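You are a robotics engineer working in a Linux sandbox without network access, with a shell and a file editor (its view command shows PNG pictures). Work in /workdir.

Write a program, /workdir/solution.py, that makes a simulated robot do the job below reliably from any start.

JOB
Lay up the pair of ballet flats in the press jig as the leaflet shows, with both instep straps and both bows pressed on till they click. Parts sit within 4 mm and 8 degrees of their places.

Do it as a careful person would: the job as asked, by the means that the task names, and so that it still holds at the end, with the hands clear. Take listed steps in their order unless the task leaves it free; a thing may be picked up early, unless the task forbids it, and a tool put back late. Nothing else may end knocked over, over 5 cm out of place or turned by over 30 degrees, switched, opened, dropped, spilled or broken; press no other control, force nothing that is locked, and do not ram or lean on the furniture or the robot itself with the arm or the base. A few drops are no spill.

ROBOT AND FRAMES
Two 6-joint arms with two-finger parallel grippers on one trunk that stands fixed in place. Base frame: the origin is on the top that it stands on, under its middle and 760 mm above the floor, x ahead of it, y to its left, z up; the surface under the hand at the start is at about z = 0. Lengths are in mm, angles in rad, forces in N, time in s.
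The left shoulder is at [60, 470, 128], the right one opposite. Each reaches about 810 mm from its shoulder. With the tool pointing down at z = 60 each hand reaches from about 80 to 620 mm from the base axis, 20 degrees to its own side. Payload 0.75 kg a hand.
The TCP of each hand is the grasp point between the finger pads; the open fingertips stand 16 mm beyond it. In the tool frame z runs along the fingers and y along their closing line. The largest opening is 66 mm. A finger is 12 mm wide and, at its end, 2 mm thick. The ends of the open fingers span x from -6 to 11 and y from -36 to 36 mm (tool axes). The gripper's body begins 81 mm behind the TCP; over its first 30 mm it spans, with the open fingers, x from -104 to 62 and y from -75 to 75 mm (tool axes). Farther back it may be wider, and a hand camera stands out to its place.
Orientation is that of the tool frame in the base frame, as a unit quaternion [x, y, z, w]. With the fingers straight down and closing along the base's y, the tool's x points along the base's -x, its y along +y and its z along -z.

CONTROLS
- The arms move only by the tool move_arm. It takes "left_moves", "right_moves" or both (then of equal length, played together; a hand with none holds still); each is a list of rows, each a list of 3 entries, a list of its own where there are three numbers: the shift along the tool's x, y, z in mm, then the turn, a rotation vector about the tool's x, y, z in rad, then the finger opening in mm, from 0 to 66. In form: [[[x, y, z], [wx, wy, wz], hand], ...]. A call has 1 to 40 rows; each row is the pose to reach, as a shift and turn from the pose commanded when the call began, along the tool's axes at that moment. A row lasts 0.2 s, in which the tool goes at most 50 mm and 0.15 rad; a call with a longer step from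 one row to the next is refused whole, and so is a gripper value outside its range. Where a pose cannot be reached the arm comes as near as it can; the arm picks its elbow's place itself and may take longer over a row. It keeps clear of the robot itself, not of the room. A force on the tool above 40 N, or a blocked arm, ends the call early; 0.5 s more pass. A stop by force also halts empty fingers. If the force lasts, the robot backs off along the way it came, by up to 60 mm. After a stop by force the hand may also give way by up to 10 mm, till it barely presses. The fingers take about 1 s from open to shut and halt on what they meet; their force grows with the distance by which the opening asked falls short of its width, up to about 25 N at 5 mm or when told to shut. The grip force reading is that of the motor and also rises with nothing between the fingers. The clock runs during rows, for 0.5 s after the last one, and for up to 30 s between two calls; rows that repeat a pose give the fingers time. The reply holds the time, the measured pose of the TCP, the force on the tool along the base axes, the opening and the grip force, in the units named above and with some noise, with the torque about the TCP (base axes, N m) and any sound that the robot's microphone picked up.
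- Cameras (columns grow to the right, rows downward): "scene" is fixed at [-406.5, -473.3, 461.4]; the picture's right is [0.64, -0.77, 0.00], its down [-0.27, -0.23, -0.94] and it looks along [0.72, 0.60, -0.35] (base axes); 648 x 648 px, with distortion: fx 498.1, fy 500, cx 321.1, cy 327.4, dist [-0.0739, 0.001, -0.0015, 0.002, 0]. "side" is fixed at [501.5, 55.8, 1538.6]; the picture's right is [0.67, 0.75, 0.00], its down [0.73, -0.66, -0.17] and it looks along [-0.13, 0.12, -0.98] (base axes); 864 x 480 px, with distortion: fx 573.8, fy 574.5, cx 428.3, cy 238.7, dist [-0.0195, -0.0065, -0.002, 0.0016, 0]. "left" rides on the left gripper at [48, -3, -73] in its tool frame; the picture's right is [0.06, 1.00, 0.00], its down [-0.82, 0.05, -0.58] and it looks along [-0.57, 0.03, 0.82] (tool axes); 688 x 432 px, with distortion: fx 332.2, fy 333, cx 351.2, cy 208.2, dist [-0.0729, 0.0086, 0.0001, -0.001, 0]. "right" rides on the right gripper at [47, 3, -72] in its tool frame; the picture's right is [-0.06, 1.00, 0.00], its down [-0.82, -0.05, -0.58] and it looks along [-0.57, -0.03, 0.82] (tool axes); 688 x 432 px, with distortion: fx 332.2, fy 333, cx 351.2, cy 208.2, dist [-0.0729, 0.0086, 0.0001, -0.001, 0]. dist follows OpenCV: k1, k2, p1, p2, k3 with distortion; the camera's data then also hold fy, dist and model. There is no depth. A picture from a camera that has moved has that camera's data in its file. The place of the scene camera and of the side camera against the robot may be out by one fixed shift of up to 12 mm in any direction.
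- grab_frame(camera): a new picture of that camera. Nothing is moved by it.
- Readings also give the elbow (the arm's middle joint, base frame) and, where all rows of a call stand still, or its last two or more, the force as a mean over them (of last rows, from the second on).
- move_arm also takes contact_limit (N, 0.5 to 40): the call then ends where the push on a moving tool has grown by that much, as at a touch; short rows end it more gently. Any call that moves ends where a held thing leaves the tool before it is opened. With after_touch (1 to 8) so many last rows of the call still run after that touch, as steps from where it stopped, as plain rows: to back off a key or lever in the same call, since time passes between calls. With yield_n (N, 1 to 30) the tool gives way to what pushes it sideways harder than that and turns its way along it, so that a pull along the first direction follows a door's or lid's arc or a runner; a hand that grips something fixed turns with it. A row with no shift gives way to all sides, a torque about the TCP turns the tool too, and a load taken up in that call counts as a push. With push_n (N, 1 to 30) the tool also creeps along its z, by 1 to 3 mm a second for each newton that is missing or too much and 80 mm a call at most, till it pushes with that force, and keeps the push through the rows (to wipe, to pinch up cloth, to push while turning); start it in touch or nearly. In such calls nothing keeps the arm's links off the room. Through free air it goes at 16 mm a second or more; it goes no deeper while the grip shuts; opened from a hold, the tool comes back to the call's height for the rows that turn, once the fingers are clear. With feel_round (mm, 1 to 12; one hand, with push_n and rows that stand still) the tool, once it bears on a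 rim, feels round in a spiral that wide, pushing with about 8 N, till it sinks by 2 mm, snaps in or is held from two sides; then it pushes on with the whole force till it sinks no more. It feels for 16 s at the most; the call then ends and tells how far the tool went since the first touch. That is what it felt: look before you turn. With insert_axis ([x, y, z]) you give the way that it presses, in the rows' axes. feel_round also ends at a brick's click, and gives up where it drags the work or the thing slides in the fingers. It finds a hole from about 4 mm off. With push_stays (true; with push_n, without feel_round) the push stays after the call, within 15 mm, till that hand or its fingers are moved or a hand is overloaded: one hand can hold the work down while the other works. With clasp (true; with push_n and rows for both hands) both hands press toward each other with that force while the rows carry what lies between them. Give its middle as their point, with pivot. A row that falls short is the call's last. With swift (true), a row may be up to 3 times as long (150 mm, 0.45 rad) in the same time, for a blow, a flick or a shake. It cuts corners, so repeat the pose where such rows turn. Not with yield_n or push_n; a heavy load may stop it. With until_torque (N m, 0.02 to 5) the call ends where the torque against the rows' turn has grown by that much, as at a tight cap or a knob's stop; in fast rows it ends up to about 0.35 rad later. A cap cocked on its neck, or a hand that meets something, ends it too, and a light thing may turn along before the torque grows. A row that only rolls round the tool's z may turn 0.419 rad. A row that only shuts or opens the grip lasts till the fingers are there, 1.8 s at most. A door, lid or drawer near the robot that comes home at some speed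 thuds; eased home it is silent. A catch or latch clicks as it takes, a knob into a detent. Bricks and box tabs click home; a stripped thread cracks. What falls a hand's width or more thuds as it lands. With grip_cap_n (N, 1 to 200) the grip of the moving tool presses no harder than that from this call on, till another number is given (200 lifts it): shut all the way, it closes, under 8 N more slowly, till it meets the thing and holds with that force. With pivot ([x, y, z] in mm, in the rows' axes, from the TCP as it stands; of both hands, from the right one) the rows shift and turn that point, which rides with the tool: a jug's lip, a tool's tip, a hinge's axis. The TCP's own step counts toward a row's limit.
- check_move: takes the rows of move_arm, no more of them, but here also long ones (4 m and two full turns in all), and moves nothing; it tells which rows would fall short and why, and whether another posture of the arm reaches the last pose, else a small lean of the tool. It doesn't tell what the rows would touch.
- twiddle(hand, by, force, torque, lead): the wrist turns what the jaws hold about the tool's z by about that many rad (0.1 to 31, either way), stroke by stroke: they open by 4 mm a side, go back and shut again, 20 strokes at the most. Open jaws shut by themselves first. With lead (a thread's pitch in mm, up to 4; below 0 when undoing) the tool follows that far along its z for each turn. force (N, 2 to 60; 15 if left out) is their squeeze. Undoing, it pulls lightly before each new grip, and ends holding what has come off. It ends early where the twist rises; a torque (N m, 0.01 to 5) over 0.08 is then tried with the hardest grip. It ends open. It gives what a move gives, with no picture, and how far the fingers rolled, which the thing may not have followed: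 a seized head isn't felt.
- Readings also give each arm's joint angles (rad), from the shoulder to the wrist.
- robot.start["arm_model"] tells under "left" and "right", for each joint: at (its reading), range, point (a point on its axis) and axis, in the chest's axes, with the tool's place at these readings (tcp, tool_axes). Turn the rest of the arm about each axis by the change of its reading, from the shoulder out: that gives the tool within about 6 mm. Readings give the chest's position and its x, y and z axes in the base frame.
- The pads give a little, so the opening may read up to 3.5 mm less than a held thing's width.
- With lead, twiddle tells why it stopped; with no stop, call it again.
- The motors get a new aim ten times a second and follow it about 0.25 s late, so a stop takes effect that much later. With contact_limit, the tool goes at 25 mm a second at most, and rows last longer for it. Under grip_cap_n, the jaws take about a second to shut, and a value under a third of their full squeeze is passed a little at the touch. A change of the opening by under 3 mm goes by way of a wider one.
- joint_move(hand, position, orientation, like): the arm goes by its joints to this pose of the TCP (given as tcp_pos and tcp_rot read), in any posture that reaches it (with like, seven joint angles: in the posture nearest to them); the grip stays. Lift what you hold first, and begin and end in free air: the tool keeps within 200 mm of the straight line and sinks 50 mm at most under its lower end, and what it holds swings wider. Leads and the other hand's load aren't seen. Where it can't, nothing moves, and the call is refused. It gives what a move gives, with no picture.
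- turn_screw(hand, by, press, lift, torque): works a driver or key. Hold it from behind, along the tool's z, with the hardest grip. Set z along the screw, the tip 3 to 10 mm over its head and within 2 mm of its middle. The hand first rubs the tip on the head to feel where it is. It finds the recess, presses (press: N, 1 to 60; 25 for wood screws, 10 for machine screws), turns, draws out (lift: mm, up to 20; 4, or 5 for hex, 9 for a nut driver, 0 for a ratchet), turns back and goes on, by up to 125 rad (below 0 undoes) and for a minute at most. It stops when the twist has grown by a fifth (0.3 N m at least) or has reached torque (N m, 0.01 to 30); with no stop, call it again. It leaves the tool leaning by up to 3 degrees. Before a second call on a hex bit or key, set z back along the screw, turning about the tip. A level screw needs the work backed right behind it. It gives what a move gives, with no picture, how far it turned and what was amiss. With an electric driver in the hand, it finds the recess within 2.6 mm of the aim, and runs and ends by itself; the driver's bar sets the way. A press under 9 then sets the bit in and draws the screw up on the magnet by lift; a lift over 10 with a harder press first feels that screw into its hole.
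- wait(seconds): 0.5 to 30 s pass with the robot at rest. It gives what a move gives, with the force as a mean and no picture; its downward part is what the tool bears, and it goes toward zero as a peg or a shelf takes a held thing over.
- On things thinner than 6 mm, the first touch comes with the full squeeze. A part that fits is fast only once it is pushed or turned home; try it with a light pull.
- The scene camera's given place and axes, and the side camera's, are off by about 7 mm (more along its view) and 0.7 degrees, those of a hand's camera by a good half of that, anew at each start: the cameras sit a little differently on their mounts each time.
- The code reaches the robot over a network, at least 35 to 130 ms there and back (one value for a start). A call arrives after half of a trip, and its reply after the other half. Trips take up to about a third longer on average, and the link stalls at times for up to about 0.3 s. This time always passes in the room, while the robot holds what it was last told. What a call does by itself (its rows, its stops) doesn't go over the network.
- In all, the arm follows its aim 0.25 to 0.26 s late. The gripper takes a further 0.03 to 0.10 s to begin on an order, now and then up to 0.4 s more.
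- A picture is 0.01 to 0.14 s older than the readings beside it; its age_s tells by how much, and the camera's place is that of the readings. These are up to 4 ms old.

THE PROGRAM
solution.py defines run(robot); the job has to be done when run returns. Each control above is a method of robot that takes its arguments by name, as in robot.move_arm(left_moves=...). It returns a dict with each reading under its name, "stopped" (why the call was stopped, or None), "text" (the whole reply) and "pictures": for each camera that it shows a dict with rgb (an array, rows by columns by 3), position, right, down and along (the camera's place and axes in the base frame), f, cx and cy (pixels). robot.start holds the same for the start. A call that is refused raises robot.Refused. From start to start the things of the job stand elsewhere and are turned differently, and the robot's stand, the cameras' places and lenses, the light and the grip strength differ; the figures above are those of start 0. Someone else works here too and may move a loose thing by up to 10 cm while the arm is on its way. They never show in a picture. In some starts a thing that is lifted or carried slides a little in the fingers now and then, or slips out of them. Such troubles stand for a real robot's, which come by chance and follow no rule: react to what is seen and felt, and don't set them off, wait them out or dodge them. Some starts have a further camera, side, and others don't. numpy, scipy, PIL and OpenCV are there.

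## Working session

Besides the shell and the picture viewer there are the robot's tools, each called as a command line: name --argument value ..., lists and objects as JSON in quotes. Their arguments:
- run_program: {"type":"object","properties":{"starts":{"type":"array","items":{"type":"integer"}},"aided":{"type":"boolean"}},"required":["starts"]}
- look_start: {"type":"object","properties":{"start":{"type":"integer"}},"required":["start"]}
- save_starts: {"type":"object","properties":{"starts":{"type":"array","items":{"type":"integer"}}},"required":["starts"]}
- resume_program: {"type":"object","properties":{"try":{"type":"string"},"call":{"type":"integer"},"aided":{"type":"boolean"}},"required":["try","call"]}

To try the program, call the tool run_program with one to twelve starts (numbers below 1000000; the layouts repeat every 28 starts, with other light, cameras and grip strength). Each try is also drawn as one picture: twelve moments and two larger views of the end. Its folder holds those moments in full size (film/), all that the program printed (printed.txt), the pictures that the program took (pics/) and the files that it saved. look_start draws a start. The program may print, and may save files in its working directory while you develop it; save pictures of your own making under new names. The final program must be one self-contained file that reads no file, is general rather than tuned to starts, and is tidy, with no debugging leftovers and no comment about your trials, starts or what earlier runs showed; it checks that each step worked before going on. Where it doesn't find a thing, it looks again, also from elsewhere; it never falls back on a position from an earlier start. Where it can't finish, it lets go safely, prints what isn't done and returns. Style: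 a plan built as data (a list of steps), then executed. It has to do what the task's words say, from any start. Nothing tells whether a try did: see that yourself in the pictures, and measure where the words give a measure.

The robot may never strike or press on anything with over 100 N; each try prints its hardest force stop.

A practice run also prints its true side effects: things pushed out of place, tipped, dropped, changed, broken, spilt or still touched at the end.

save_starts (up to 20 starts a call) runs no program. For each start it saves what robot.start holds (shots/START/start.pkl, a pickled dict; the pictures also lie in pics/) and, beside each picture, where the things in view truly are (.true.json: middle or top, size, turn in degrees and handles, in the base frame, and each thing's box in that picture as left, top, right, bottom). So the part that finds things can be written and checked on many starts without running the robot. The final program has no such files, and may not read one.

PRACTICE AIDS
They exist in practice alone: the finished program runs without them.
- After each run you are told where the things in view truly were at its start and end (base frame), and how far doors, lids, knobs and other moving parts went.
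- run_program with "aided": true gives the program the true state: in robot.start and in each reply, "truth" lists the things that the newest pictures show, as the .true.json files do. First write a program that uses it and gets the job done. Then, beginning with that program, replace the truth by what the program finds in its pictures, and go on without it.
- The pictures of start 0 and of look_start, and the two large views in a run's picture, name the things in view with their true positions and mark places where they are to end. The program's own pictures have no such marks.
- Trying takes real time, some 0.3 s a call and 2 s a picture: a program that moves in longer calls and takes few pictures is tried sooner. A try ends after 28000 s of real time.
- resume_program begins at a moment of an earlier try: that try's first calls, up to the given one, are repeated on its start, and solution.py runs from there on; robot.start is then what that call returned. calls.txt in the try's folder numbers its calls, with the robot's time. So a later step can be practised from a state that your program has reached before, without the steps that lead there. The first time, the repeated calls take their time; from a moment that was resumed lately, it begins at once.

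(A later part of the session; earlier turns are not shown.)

View /workdir/v/a.png

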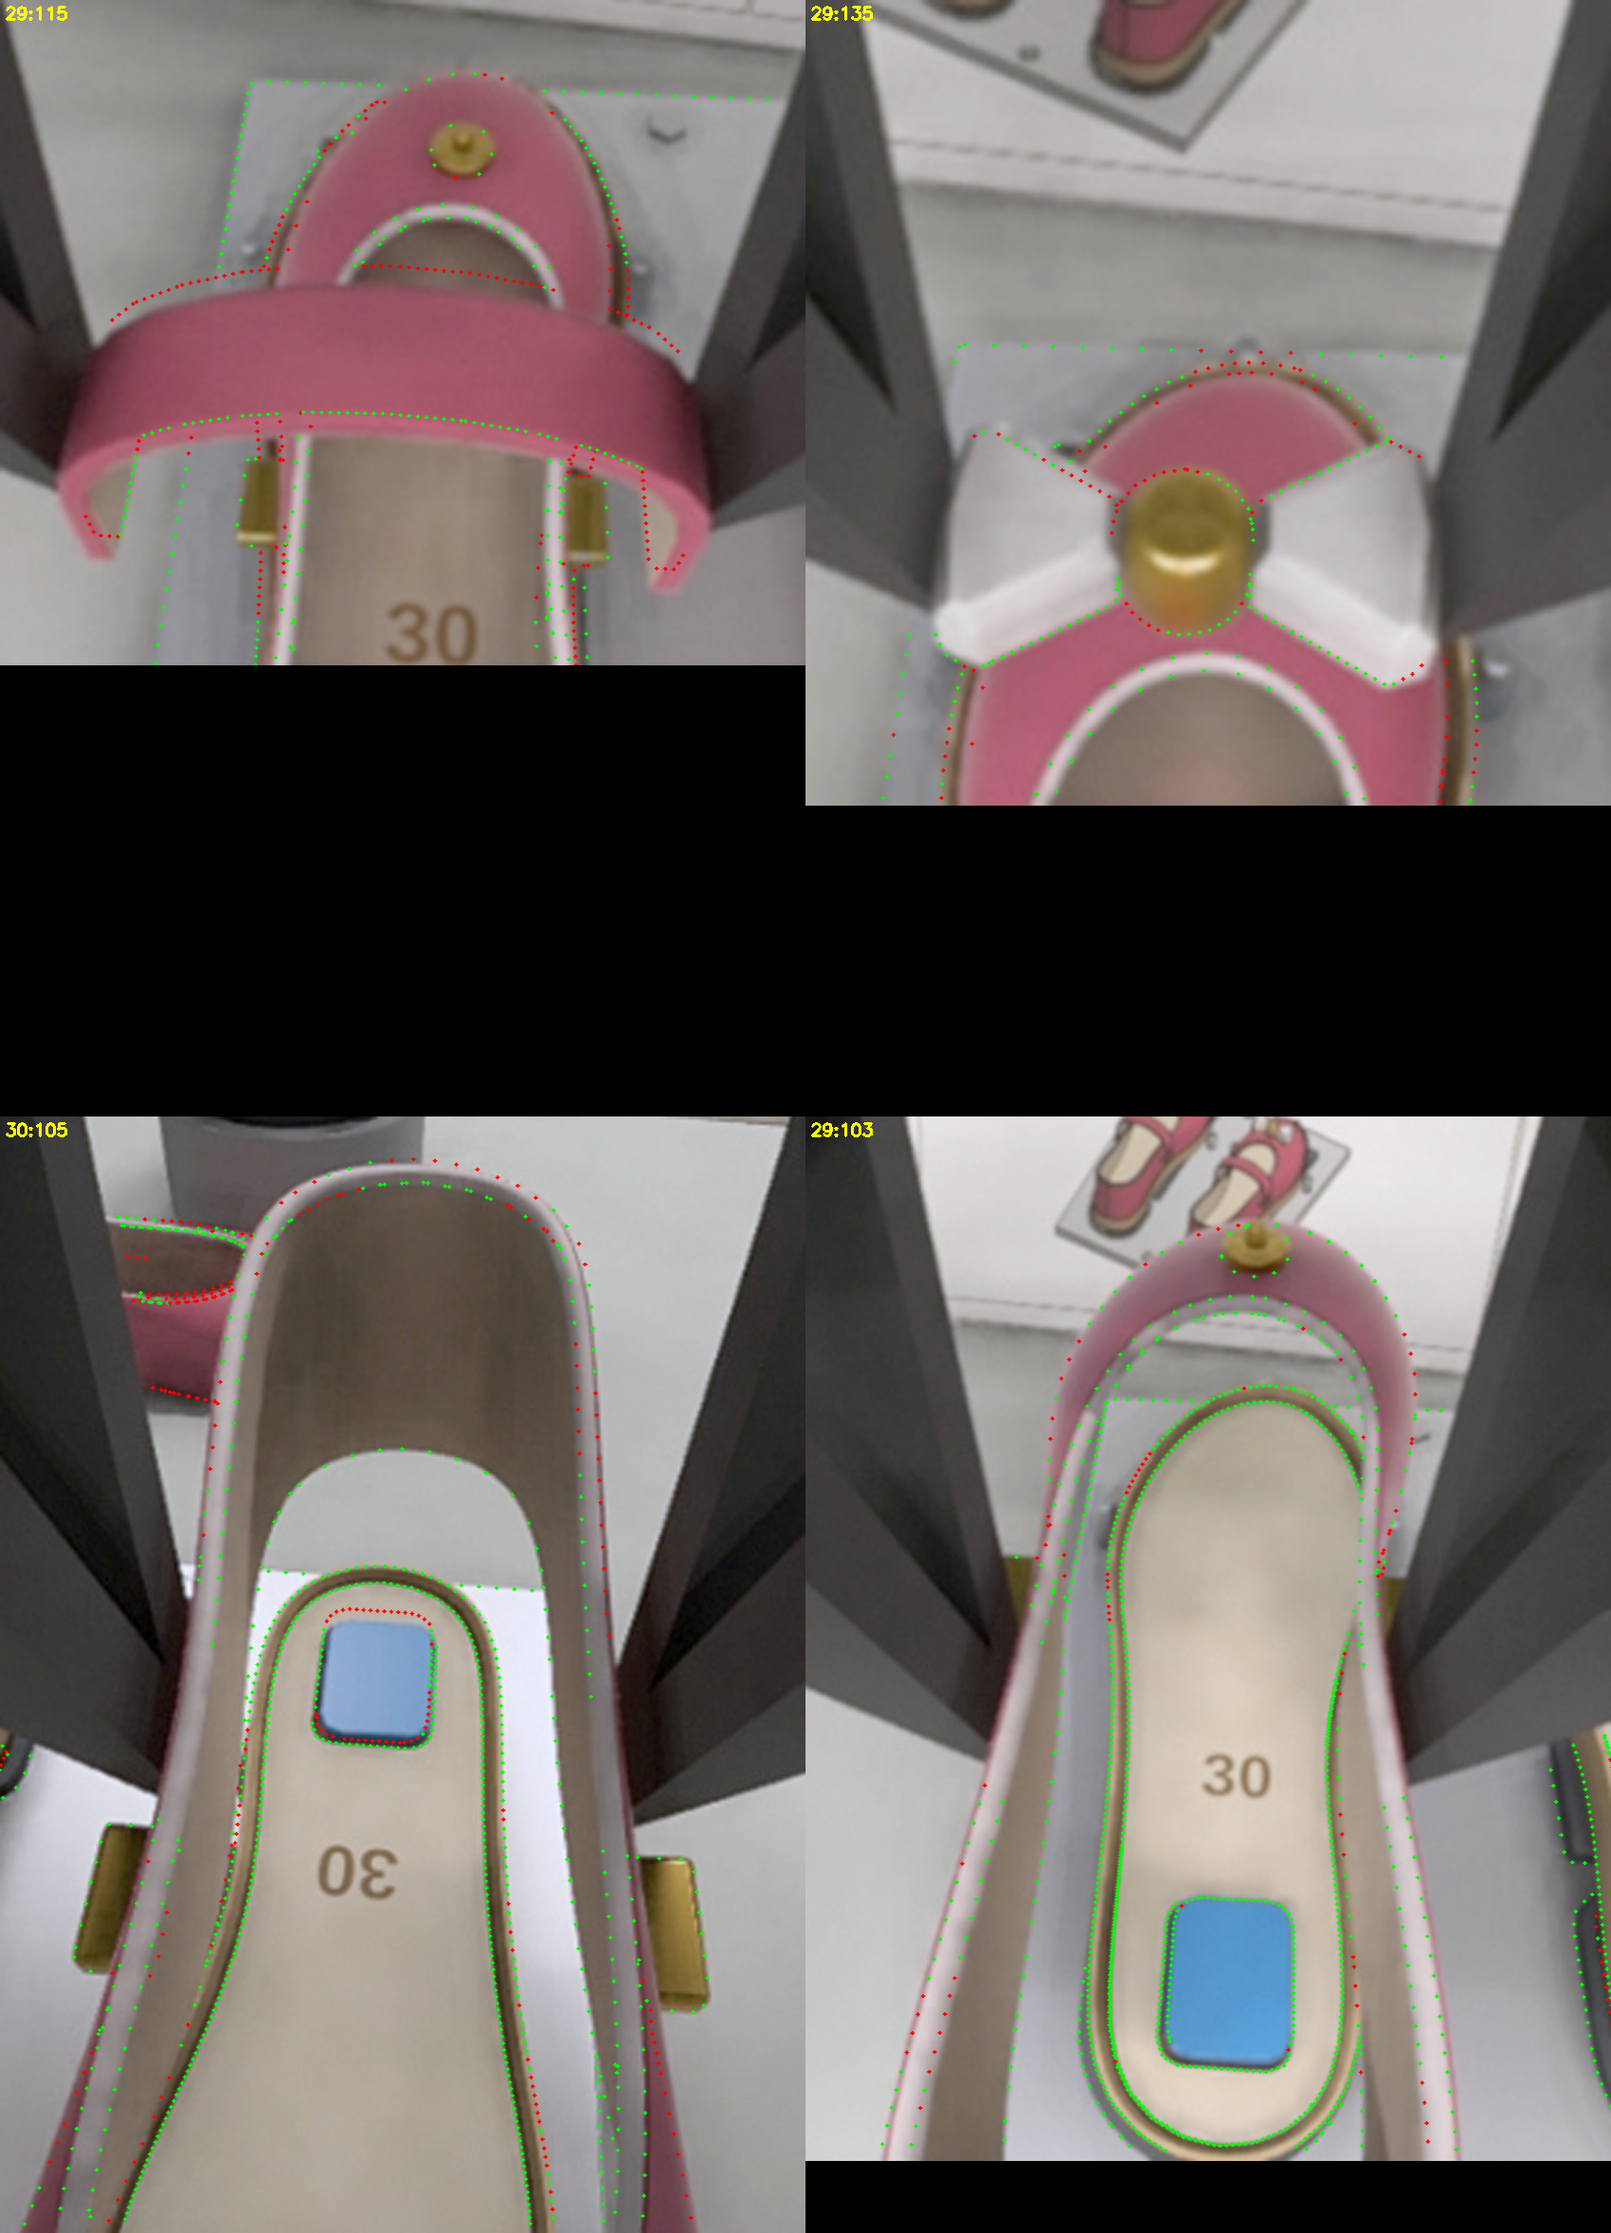

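```bash
cd /workdir && ls && wc -l src/* && cat src/a_geom.py src/b_colours.py src/c_mesh.py
```

```text
_all.py
a.txt
a1.txt
a2.txt
an1.py
an2.py
ba
ba.py
ba_out.pkl
bv.py
cal.py
cal2.py
cal27.pkl
cal3.py
collect.py
devlib.py
devwrap.py
dv.py
e.py
ed.py
exp1.py
exp2.py
exp_common.py
f1.py
f2.py
fing.py
fit1.pkl
fit2.pkl
fitdev.py
kin0.py
lagd.py
lg.sh
lib.py
mk.py
old
ortho.py
ov.py
p.prof
parts_new.py
parts_t.py
pics
plot.py
pm.py
raw.py
rect.py
rp.py
runs
sheet.py
shots
solution.py
src
start0
stats.pkl
t.py
t1.py
t2.py
t3.py
t4.py
t5.py
t6.py
t7.py
t8.py
t9.py
v
x1.py
   82 src/a_geom.py
   29 src/b_colours.py
   96 src/c_mesh.py
  121 src/c_parts.py
   63 src/d_kinematics.py
  272 src/e_picture.py
  156 src/f_world.py
  109 src/g_sight.py
  235 src/h_finding.py
   70 src/i_room.py
  150 src/j_arm.py
  136 src/k_grips.py
  258 src/l_worker.py
   28 src/z_plan.py
 1805 total
import collections
import contextlib
import functools

import cv2
import numpy as np
from scipy.interpolate import CubicSpline
from scipy.ndimage import gaussian_filter1d, maximum_filter1d
from scipy.spatial import Delaunay
from scipy.spatial.transform import Rotation


# ---------------------------------------------------------------- poses (4 x 4, mm)

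def pose(position=(0, 0, 0), rotation=None):
    T = np.eye(4)
    T[:3, 3] = position
    if rotation is not None:
        T[:3, :3] = rotation
    return T


def rot_y(a):
    c, s = np.cos(a), np.sin(a)
    return np.array([[c, 0, s], [0, 1, 0], [-s, 0, c]])


def rot_z(a):
    c, s = np.cos(a), np.sin(a)
    return np.array([[c, -s, 0], [s, c, 0], [0, 0, 1]])


def flat(x, y, z=0.0, yaw=0.0):
    return pose((x, y, z), rot_z(yaw))


def inv(T):
    return pose(-T[:3, :3].T @ T[:3, 3], T[:3, :3].T)


def carry(T, points):
    return np.asarray(points, float) @ T[:3, :3].T + T[:3, 3]


def step_pose(step):
    """The pose that a shift and a rotation vector stand for."""
    return pose(step[:3], cv2.Rodrigues(np.array(step[3:6], float))[0])


def pose_step(T):
    return np.r_[T[:3, 3], Rotation.from_matrix(T[:3, :3]).as_rotvec()]


def skew(v):
    return np.array([[0, -v[2], v[1]], [v[2], 0, -v[0]], [-v[1], v[0], 0]])


def adjoint(T):
    """Rewrites a small step in the frame T as a step in T's parent frame."""
    R = T[:3, :3]
    return np.block([[R, skew(T[:3, 3]) @ R], [np.zeros((3, 3)), R]])


def heading(T):
    return np.arctan2(T[1, 0], T[0, 0])


def lean(T):
    return np.arccos(np.clip(T[2, 2], -1, 1))


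def gap(A, B):
    """How far apart two poses lie in plan."""
    return np.linalg.norm(A[:2, 3] - B[:2, 3])


def wrap(a):
    return (a + np.pi) % (2 * np.pi) - np.pi


def unit(v):
    return v / np.maximum(np.linalg.norm(v, axis=-1, keepdims=True), 1e-9)


# ---------------------------------------------------------------- materials

# Red and blue against green with their spread, and the brightness against the bench with its spread; all logarithms.
MATERIALS = {
    "bench": (0.00, 0.00, 0.10, 0.00, 0.40),
    "plate": (-0.01, 0.05, 0.10, -0.20, 0.30),
    "rubber": (-0.06, 0.08, 0.10, -0.60, 0.20),
    "finger": (0.02, 0.04, 0.12, -1.60, 0.40),
    "paper": (0.03, 0.01, 0.10, 0.15, 0.30),
    "print": (0.02, 0.02, 0.14, -0.30, 0.30),
    "heel": (0.38, -0.27, 0.11, -0.90, 0.35),
    "sole": (0.20, -0.31, 0.09, -0.20, 0.40),
    "pocket": (0.21, -0.32, 0.11, -0.55, 0.40),
    "wood": (0.22, -0.30, 0.09, -0.30, 0.40),
    "steel": (-0.03, 0.05, 0.13, -0.50, 0.25),
    "cushion": (-0.45, -0.22, 0.12, -0.25, 0.40),
    "insole": (0.075, -0.10, 0.07, 0.12, 0.30),
    "window": (0.22, -0.29, 0.16, -0.50, 0.40),
    "gel": (-0.73, 0.41, 0.18, -0.30, 0.40),
    "pink": (0.74, 0.20, 0.16, -0.55, 0.55),
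    "lining": (0.21, -0.12, 0.16, -0.80, 0.40),
    "piping": (0.16, 0.03, 0.14, 0.15, 0.30),
    "gold": (0.26, -0.80, 0.22, -0.65, 0.60),
    "ribbon": (0.02, 0.01, 0.08, 0.15, 0.15),
}
MATERIAL_NUMBER = {name: number for number, name in enumerate(MATERIALS)}
MATERIAL_TABLE = np.array(list(MATERIALS.values()))


# ---------------------------------------------------------------- meshes

class Mesh:
    """Triangles of one material (and another on their backs), with the edges between them."""

    def __init__(self, points, faces, material, back=None, marks=True):
        self.points, self.faces = np.asarray(points, float), np.asarray(faces)
        self.material, self.back, self.marks = material, back or material, marks
        shared = {}
        for index, (a, b, c) in enumerate(self.faces):
            for i, j, third in ((a, b, c), (b, c, a), (c, a, b)):
                shared.setdefault((min(i, j), max(i, j)), []).append((index, third))
        self.edges = np.array(list(shared))
        self.edge_faces = np.array([[s[0][0], s[-1][0]] for s in shared.values()])
        self.edge_third = np.array([s[0][1] for s in shared.values()])


def ring(outline, z):
    return np.c_[outline, np.broadcast_to(z, len(outline))]


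def loft(rings, material, caps=(True, True), **options):
    """The surface through a row of closed rings that run anticlockwise, from the bottom up."""
    n, points, faces = len(rings[0]), list(np.vstack(rings)), []
    for k in range(len(rings) - 1):
        for i in range(n):
            a, b = k * n + i, k * n + (i + 1) % n
            faces += [(a, b, b + n), (a, b + n, a + n)]
    for wanted, k, order in zip(caps, (0, len(rings) - 1), (-1, 1)):
        if wanted:
            points.append(rings[k].mean(0))
            faces += [(k * n + i, k * n + (i + 1) % n, len(points) - 1)[::order] for i in range(n)]
    return Mesh(points, faces, material, **options)


def grown(outline, by):
    along = unit(unit(np.roll(outline, -1, 0) - outline) + unit(outline - np.roll(outline, 1, 0)))
    return outline + by * np.c_[along[:, 1], -along[:, 0]]


def outset(outline, steps):
    """Rings that follow an outline, each by so much farther out and at its height."""
    return [ring(grown(outline, by), z) for by, z in steps]


def slab(outline, bottom, top, material, bevel=0.0, **options):
    return loft(outset(outline, [(0, bottom), (0, top - bevel)] + [(-bevel, top)] * bool(bevel)), material, **options)


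def patch(outline, z, material):
    """A flat patch that stands for the shaded mouth of a pocket or hole."""
    return loft([ring(outline, z + 0.05)], material, caps=(False, True))


def pierced(outline, z, holes, material):
    """A flat face with holes in it."""
    holes = [np.linspace(hole, np.roll(hole, -1, 0), 3, endpoint=False, axis=1).reshape(-1, 2) for hole in holes]
    points = np.vstack([outline] + holes)
    faces = Delaunay(points).simplices
    within = [[cv2.pointPolygonTest(np.float32(shape), centre, False) > 0 for centre in points[faces].mean(1).tolist()]
              for shape in [outline] + holes]
    return Mesh(ring(points, z), faces[np.sum(within, 0) == 1], material, marks=False)


def rounded(length, width, radius, x=0.0, y=0.0, steps=3):
    corners = []
    for k, (sx, sy) in enumerate(((1, 1), (-1, 1), (-1, -1), (1, -1))):
        a = (k + np.linspace(0, 1, steps)) * np.pi / 2
        corners.append(np.c_[x + sx * (length / 2 - radius) + radius * np.cos(a),
                             y + sy * (width / 2 - radius) + radius * np.sin(a)])
    return np.vstack(corners)


def circle(radius, x=0.0, y=0.0, steps=12):
    a = np.arange(steps) * 2 * np.pi / steps
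    return np.c_[x + radius * np.cos(a), y + radius * np.sin(a)]


def d_shape(length, width, radius, x=0.0, y=0.0):
    """A heel's outline: square in front, half round behind."""
    a = np.linspace(np.pi / 2, 3 * np.pi / 2, 17)
    back = np.c_[x - length / 2 + width / 2 * (1 + np.cos(a)), y + width / 2 * np.sin(a)]
    box = rounded(length, width, radius, x, y, 4)
    return np.vstack([box[:4], back, box[-4:]])


def smooth(knots, between=3):
    knots = np.asarray(knots, float)
    curve = CubicSpline(np.arange(len(knots) + 1), np.vstack([knots, knots[:1]]), bc_type="periodic")
    return curve(np.arange(len(knots) * between) / between)


def mirrored(mesh):
    return Mesh(mesh.points * [1, -1, 1], mesh.faces[:, ::-1], mesh.material, mesh.back, mesh.marks)
```

```bash
cd /workdir && cat parts_t.py && cat src/d_kinematics.py
```

```text
# ---------------------------------------------------------------- the things of the job
# Each in its own frame: x towards the toe, y to the left, z up from its underside; handed ones for the left foot.

LAST = [(§94.9, §-7.5), (§93.5, §2.5), (§85.0, §14.1), (§70.6, §23.2), (§55.4, §28.6), (§38.1, §31.2), (§19.8, §29.8), (§-5.1, §25.3),
        (§-40.0, §22.7), (§-69.9, §22.1), (§-86.4, §17.4), (§-95.7, §0.0), (§-86.4, §-17.4), (§-69.9, §-21.9), (§-40.0, §-20.4),
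        (§-14.9, §-19.9), (§5.2, §-23.4), (§25.2, §-29.1), (§46.0, §-32.3), (§63.5, §-29.7), (§79.2, §-24.6), (§90.9, §-16.0)]
UPPER_BULGE = [(§94.6, §-7.4, §21.2), (§92.6, §2.1, §22.1), (§83.8, §12.7, §23.5), (§69.5, §21.0, §24.8), (§54.7, §25.9, §25.9),
               (§38.0, §28.9, §26.2), (§20.1, §27.5, §25.2), (§-4.9, §23.3, §24.1), (§-39.9, §21.4, §24.5), (§-69.8, §21.6, §26.7),
               (§-86.4, §17.4, §28.2), (§-95.6, §0.0, §28.5), (§-86.4, §-17.3, §28.0), (§-69.9, §-21.5, §26.0), (§-40.0, §-20.2, §23.3),
               (§-14.9, §-20.1, §22.3), (§5.2, §-23.6, §22.6), (§25.2, §-28.9, §23.1), (§46.1, §-31.8, §23.0), (§63.4, §-29.4, §22.6),
               (§79.2, §-24.5, §21.8), (§90.9, §-16.0, §21.1)]
TOPLINE = [(§38.5, §-1.0, §28.4), (§37.7, §3.9, §28.4), (§34.1, §9.9, §28.0), (§27.8, §14.7, §27.3), (§20.2, §17.6, §27.0),
           (§10.0, §19.5, §27.4), (§-4.0, §20.0, §28.6), (§-20.0, §19.4, §30.4), (§-45.0, §19.1, §33.9), (§-70.9, §19.1, §39.5),
           (§-86.6, §15.7, §43.0), (§-95.1, §0.0, §44.1), (§-86.3, §-15.4, §43.3), (§-70.9, §-19.4, §39.7), (§-45.0, §-18.4, §34.3),
           (§-25.0, §-17.4, §31.3), (§-7.9, §-17.8, §29.9), (§6.0, §-18.9, §29.1), (§18.0, §-19.1, §28.5), (§27.7, §-16.6, §28.4),
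           (§34.1, §-12.0, §28.4), (§37.8, §-5.9, §28.3)]
LEAFLET_LEAN = 0.53
LEAFLET_SHOES = [(-128, 48), (-108, 78), (-118, 68), (-94, 37), (-74, 68), (-84, 57), (85, 73), (116, 73), (44, 160), (69, 152)]
INSOLE_ON_TRAY = np.array([-5.0, -37.0])
NEST = np.array([-3.4, 52.0])
PLATE_TOP, RIM_TOP, PAD_TOP, TRAY_TOP, PEDESTAL_TOP = §10.0, §15.0, §17.8, §5.0, 15.0
POCKET_FLOOR, SOLE_FLOOR, SOLE_TOP, INSOLE_TOP, LEDGE_TOP, STUD_TOP = §3.0, §7.0, §13.5, §2.9, §18.6, §31.6
HEEL_X, SHANK_X, CUSHION_X, GEL_X = §-73.4, §-18.9, §41.1, §-67.4
LEDGES, STUD = (§-12.0, §1.7), (§50.9, §-2.2)


def jig_meshes():
    meshes = [slab(rounded(§226.9, §197.9, 1, §-1.5, steps=2), 0, PLATE_TOP, "plate", §0.8)]
    for y in (NEST[1], -NEST[1]):
        inner = d_shape(§51.8, §47.8, §4.1, HEEL_X, y)
        rim = outset(inner, ((§4.3, PLATE_TOP), (§4.3, RIM_TOP), (§1.6, RIM_TOP), (0, PLATE_TOP)))
        meshes += [slab(rounded(§124.6, §55.7, 1.5, §25.7, y, 2), PLATE_TOP, PAD_TOP, "rubber", §0.8),
                   loft(rim, "rubber", caps=(False, False))]
    return meshes


def sole_meshes():
    last, inside = smooth(LAST), §1.2
    wall = outset(last, ((§3.2, 0), (§3.7, 2), (§3.7, SOLE_TOP - 1), (§3.0, SOLE_TOP), (§1.8, SOLE_TOP), (inside, SOLE_FLOOR)))
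    pockets = [circle(§3.5, §-79.0, steps=8), circle(§3.5, §-61.0, steps=8), rounded(§55.8, §13.5, §1.5, SHANK_X, §-0.1, 2),
               rounded(§43.9, §36.0, §3.8, CUSHION_X, §-0.1)]
    return [loft(wall, "sole", caps=(True, False)), pierced(grown(last, inside), SOLE_FLOOR, pockets, "sole")] + [
        loft(outset(outline, ((-0.2, POCKET_FLOOR), (0, SOLE_FLOOR))), "pocket", caps=(True, False)) for outline in pockets]


def insole_meshes():
    return [slab(smooth(LAST), 0, INSOLE_TOP, "insole", §0.3), patch(rounded(§30.5, §24.7, §4.3, GEL_X), INSOLE_TOP, "window")]


def upper_meshes():
    last, bulge, top = smooth(LAST), smooth(UPPER_BULGE), smooth(TOPLINE)
    foot, hem = outset(last, ((§-0.3, 0), (§-1.8, 0)))
    skin = [(1 - s) ** 2 * foot + 2 * s * (1 - s) * bulge + s * s * top for s in np.linspace(0, 1, 6)]
    tube = [(§1.2 * np.cos(a), top[:, 2] + §1.2 * np.sin(a)) for a in np.linspace(-0.5, 1.5, 7) * np.pi]
    pin = outset(circle(§1.7, *STUD), ((0, STUD_TOP), (0, STUD_TOP + §2.0), (-1, STUD_TOP + §3.2)))
    return [loft(skin, "pink", caps=(False, False), back="lining"), loft([hem, foot], "lining", caps=(False, False)),
            loft(outset(top[:, :2], tube), "piping", caps=(False, False)), loft(pin, "gold"),
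            slab(circle(§5.3, *STUD, 16), §29.0, STUD_TOP, "gold", §0.4)] + [
        slab(rounded(§13.5, 7, 0.5, LEDGES[0], LEDGES[1] + y * §24.8, 2), §15.6, LEDGE_TOP, "gold", §0.4) for y in (1, -1)]


def strap_meshes():
    half = np.array([(§27.4, 0), (§27.4, §5.0), (§27.4, §10.4), (§26.7, §14.6), (§24.7, §18.6), (§21.4, §22.2), (§17.1, §25.3), (§11.9, §27.5),
                     (§6.1, §28.9)])
    outer = np.vstack([half, [(0, §29.4)], half[::-1] * [-1, 1]])
    inner = outer + §2.5 * unit(np.gradient(outer, axis=0))[:, ::-1] * [-1, 1]
    x = §5.9
    return [loft([np.array([[x, *i], [x, *o], [-x, *o], [-x, *i]]) for o, i in zip(outer, inner)], "pink")]


def bow_meshes():
    half = np.array([(§2.8, §4.6), (§8.6, §16.2), (§7.2, §18.0)])
    plan = np.vstack([half, [(0, §18.9)], half[::-1] * [-1, 1]])
    wing = loft(outset(plan, ((§-0.3, 0), (0, §1.0), (0, §6.5), (§-1.2, §8.5))), "ribbon")
    knot = outset(circle(§5.0, steps=16), ((§-0.4, 0), (0, 1), (0, §8.3), (§-0.5, §9.4), (§-1.5, §10.0)))
    return [wing, mirrored(wing), loft(knot, "gold")]


def on_leaflet(points):
    """Points of the sheet, given to the right of its middle and up from its foot, in the easel's frame."""
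    right, up = np.asarray(points, float).T
    return np.c_[up * np.sin(LEAFLET_LEAN), -right, up * np.cos(LEAFLET_LEAN)]


def leaflet_meshes():
    def sheet(corners, material, forward):
        return Mesh(on_leaflet(corners) - [forward, 0, 0], [(0, 1, 2), (0, 2, 3)], material)

    return [sheet([(-210, 6), (210, 6), (210, 303), (-210, 303)], "paper", 0),
            sheet([(70.5, 18), (130.5, 18), (130.5, 86), (70.5, 86)], "print", 0.1),
            sheet([(-150, 41), (-87, 19), (-52, 73), (-115, 93)], "print", 0.1)]


BUILDERS = {
    "jig": jig_meshes,
    "leaflet": leaflet_meshes,
    "tray": lambda: [slab(rounded(§189.4, §134.7, 0.5, steps=2), 0, TRAY_TOP, "wood")],
    "heel": lambda: [slab(d_shape(§49.6, §45.6, §2.9), 0, §7.9, "heel", §0.4)],
    "sole": sole_meshes,
    "shank": lambda: [slab(rounded(§54.0, §11.6, 0.5, steps=2), 0, §1.5, "steel")],
    "cushion": lambda: [slab(rounded(§41.9, §33.6, §3.9, steps=4), 0, §3.9, "cushion", §0.5)],
    "insole": insole_meshes,
    "gel": lambda: [slab(rounded(§28.9, §23.1, §5.0, steps=4), 0, §5.8, "gel", §0.9)],
    "upper": upper_meshes,
    "strap": strap_meshes,
    "bow": bow_meshes,
}
HANDED = ("sole", "insole", "upper")
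SAME_TURNED_ROUND = ("tray", "shank", "cushion", "gel", "strap", "bow")


@functools.lru_cache(None)
def meshes_of(kind, side=1):
    return BUILDERS[kind]() if side > 0 else [mirrored(mesh) for mesh in meshes_of(kind)]


@functools.lru_cache(None)
def points_of(kind, side=1):
    return np.vstack([mesh.points for mesh in meshes_of(kind, side)])


# ---------------------------------------------------------------- the arms' geometry

HANDS = ("left", "right")
SIDE = {"left": 1, "right": -1}
UPPER_ARM = np.array([59.55, 0.0, 300.0])
FOREARM, WRIST_TO_TCP = 300.0, 199.75
JOINT_LOW = np.array([-3.0, -1.75, 0.42, -2.9, 0.3, -2.98])
JOINT_HIGH = np.array([3.0, 1.17, 3.0, 2.9, 2.17, 2.98])
TOOL_DOWN = np.diag([-1.0, 1.0, -1.0])


def shoulder(hand):
    return np.array([60.0, 470.0 * SIDE[hand], 128.0])


def linkage(hand, q):
    """The tool's pose, and a point on each joint's axis with that axis."""
    sign = -SIDE[hand]
    waist = rot_z(sign * q[0])
    upper = waist @ rot_y(q[1])
    fore = upper @ rot_y(q[2])
    rolled = fore @ rot_z(sign * q[3])
    bent = rolled @ rot_y(q[4])
    base = shoulder(hand)
    elbow = base + upper @ UPPER_ARM
    wrist = elbow + fore[:, 2] * FOREARM
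    axes = np.array([sign * waist[:, 2], waist[:, 1], waist[:, 1], sign * fore[:, 2], rolled[:, 1], sign * bent[:, 2]])
    tool = pose(wrist + bent[:, 2] * WRIST_TO_TCP, bent @ rot_z(sign * q[5]))
    return tool, np.array([base, base, elbow, wrist, wrist, wrist]), axes


def forward(hand, q):
    return linkage(hand, q)[0]


def jacobian(hand, q):
    """The tool's step, in its own frame, for a turn of each joint."""
    tool, points, axes = linkage(hand, q)
    R = tool[:3, :3]
    return np.vstack([(np.cross(axes, tool[:3, 3] - points) @ R).T, (axes @ R).T])


def inverse(hand, T):
    """The joint angles, elbow up, for a pose of the tool; None where it lies too far."""
    sign = -SIDE[hand]
    wrist = T[:3, 3] - T[:3, 2] * WRIST_TO_TCP - shoulder(hand)
    bearing, out = np.arctan2(wrist[1], wrist[0]), np.hypot(wrist[0], wrist[1])
    length, crank = np.linalg.norm(UPPER_ARM), np.arctan2(UPPER_ARM[0], UPPER_ARM[2])
    cosine = (wrist @ wrist - length ** 2 - FOREARM ** 2) / (2 * length * FOREARM)
    if abs(cosine) > 1:
        return None
    bend = np.arccos(cosine)
    lift = np.arctan2(out, wrist[2]) - np.arctan2(FOREARM * np.sin(bend), length + FOREARM * cosine) - crank
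    M = (rot_z(bearing) @ rot_y(lift + bend + crank)).T @ T[:3, :3]
    return np.array([sign * bearing, lift, bend + crank, sign * np.arctan2(M[1, 2], M[0, 2]),
                     np.arccos(np.clip(M[2, 2], -1, 1)), sign * np.arctan2(M[2, 1], -M[2, 0])])


def joint_room(q):
    """The least angle by which the joints stay inside their ranges."""
    return -1.0 if q is None else min((q - JOINT_LOW).min(), (JOINT_HIGH - q).min())
```

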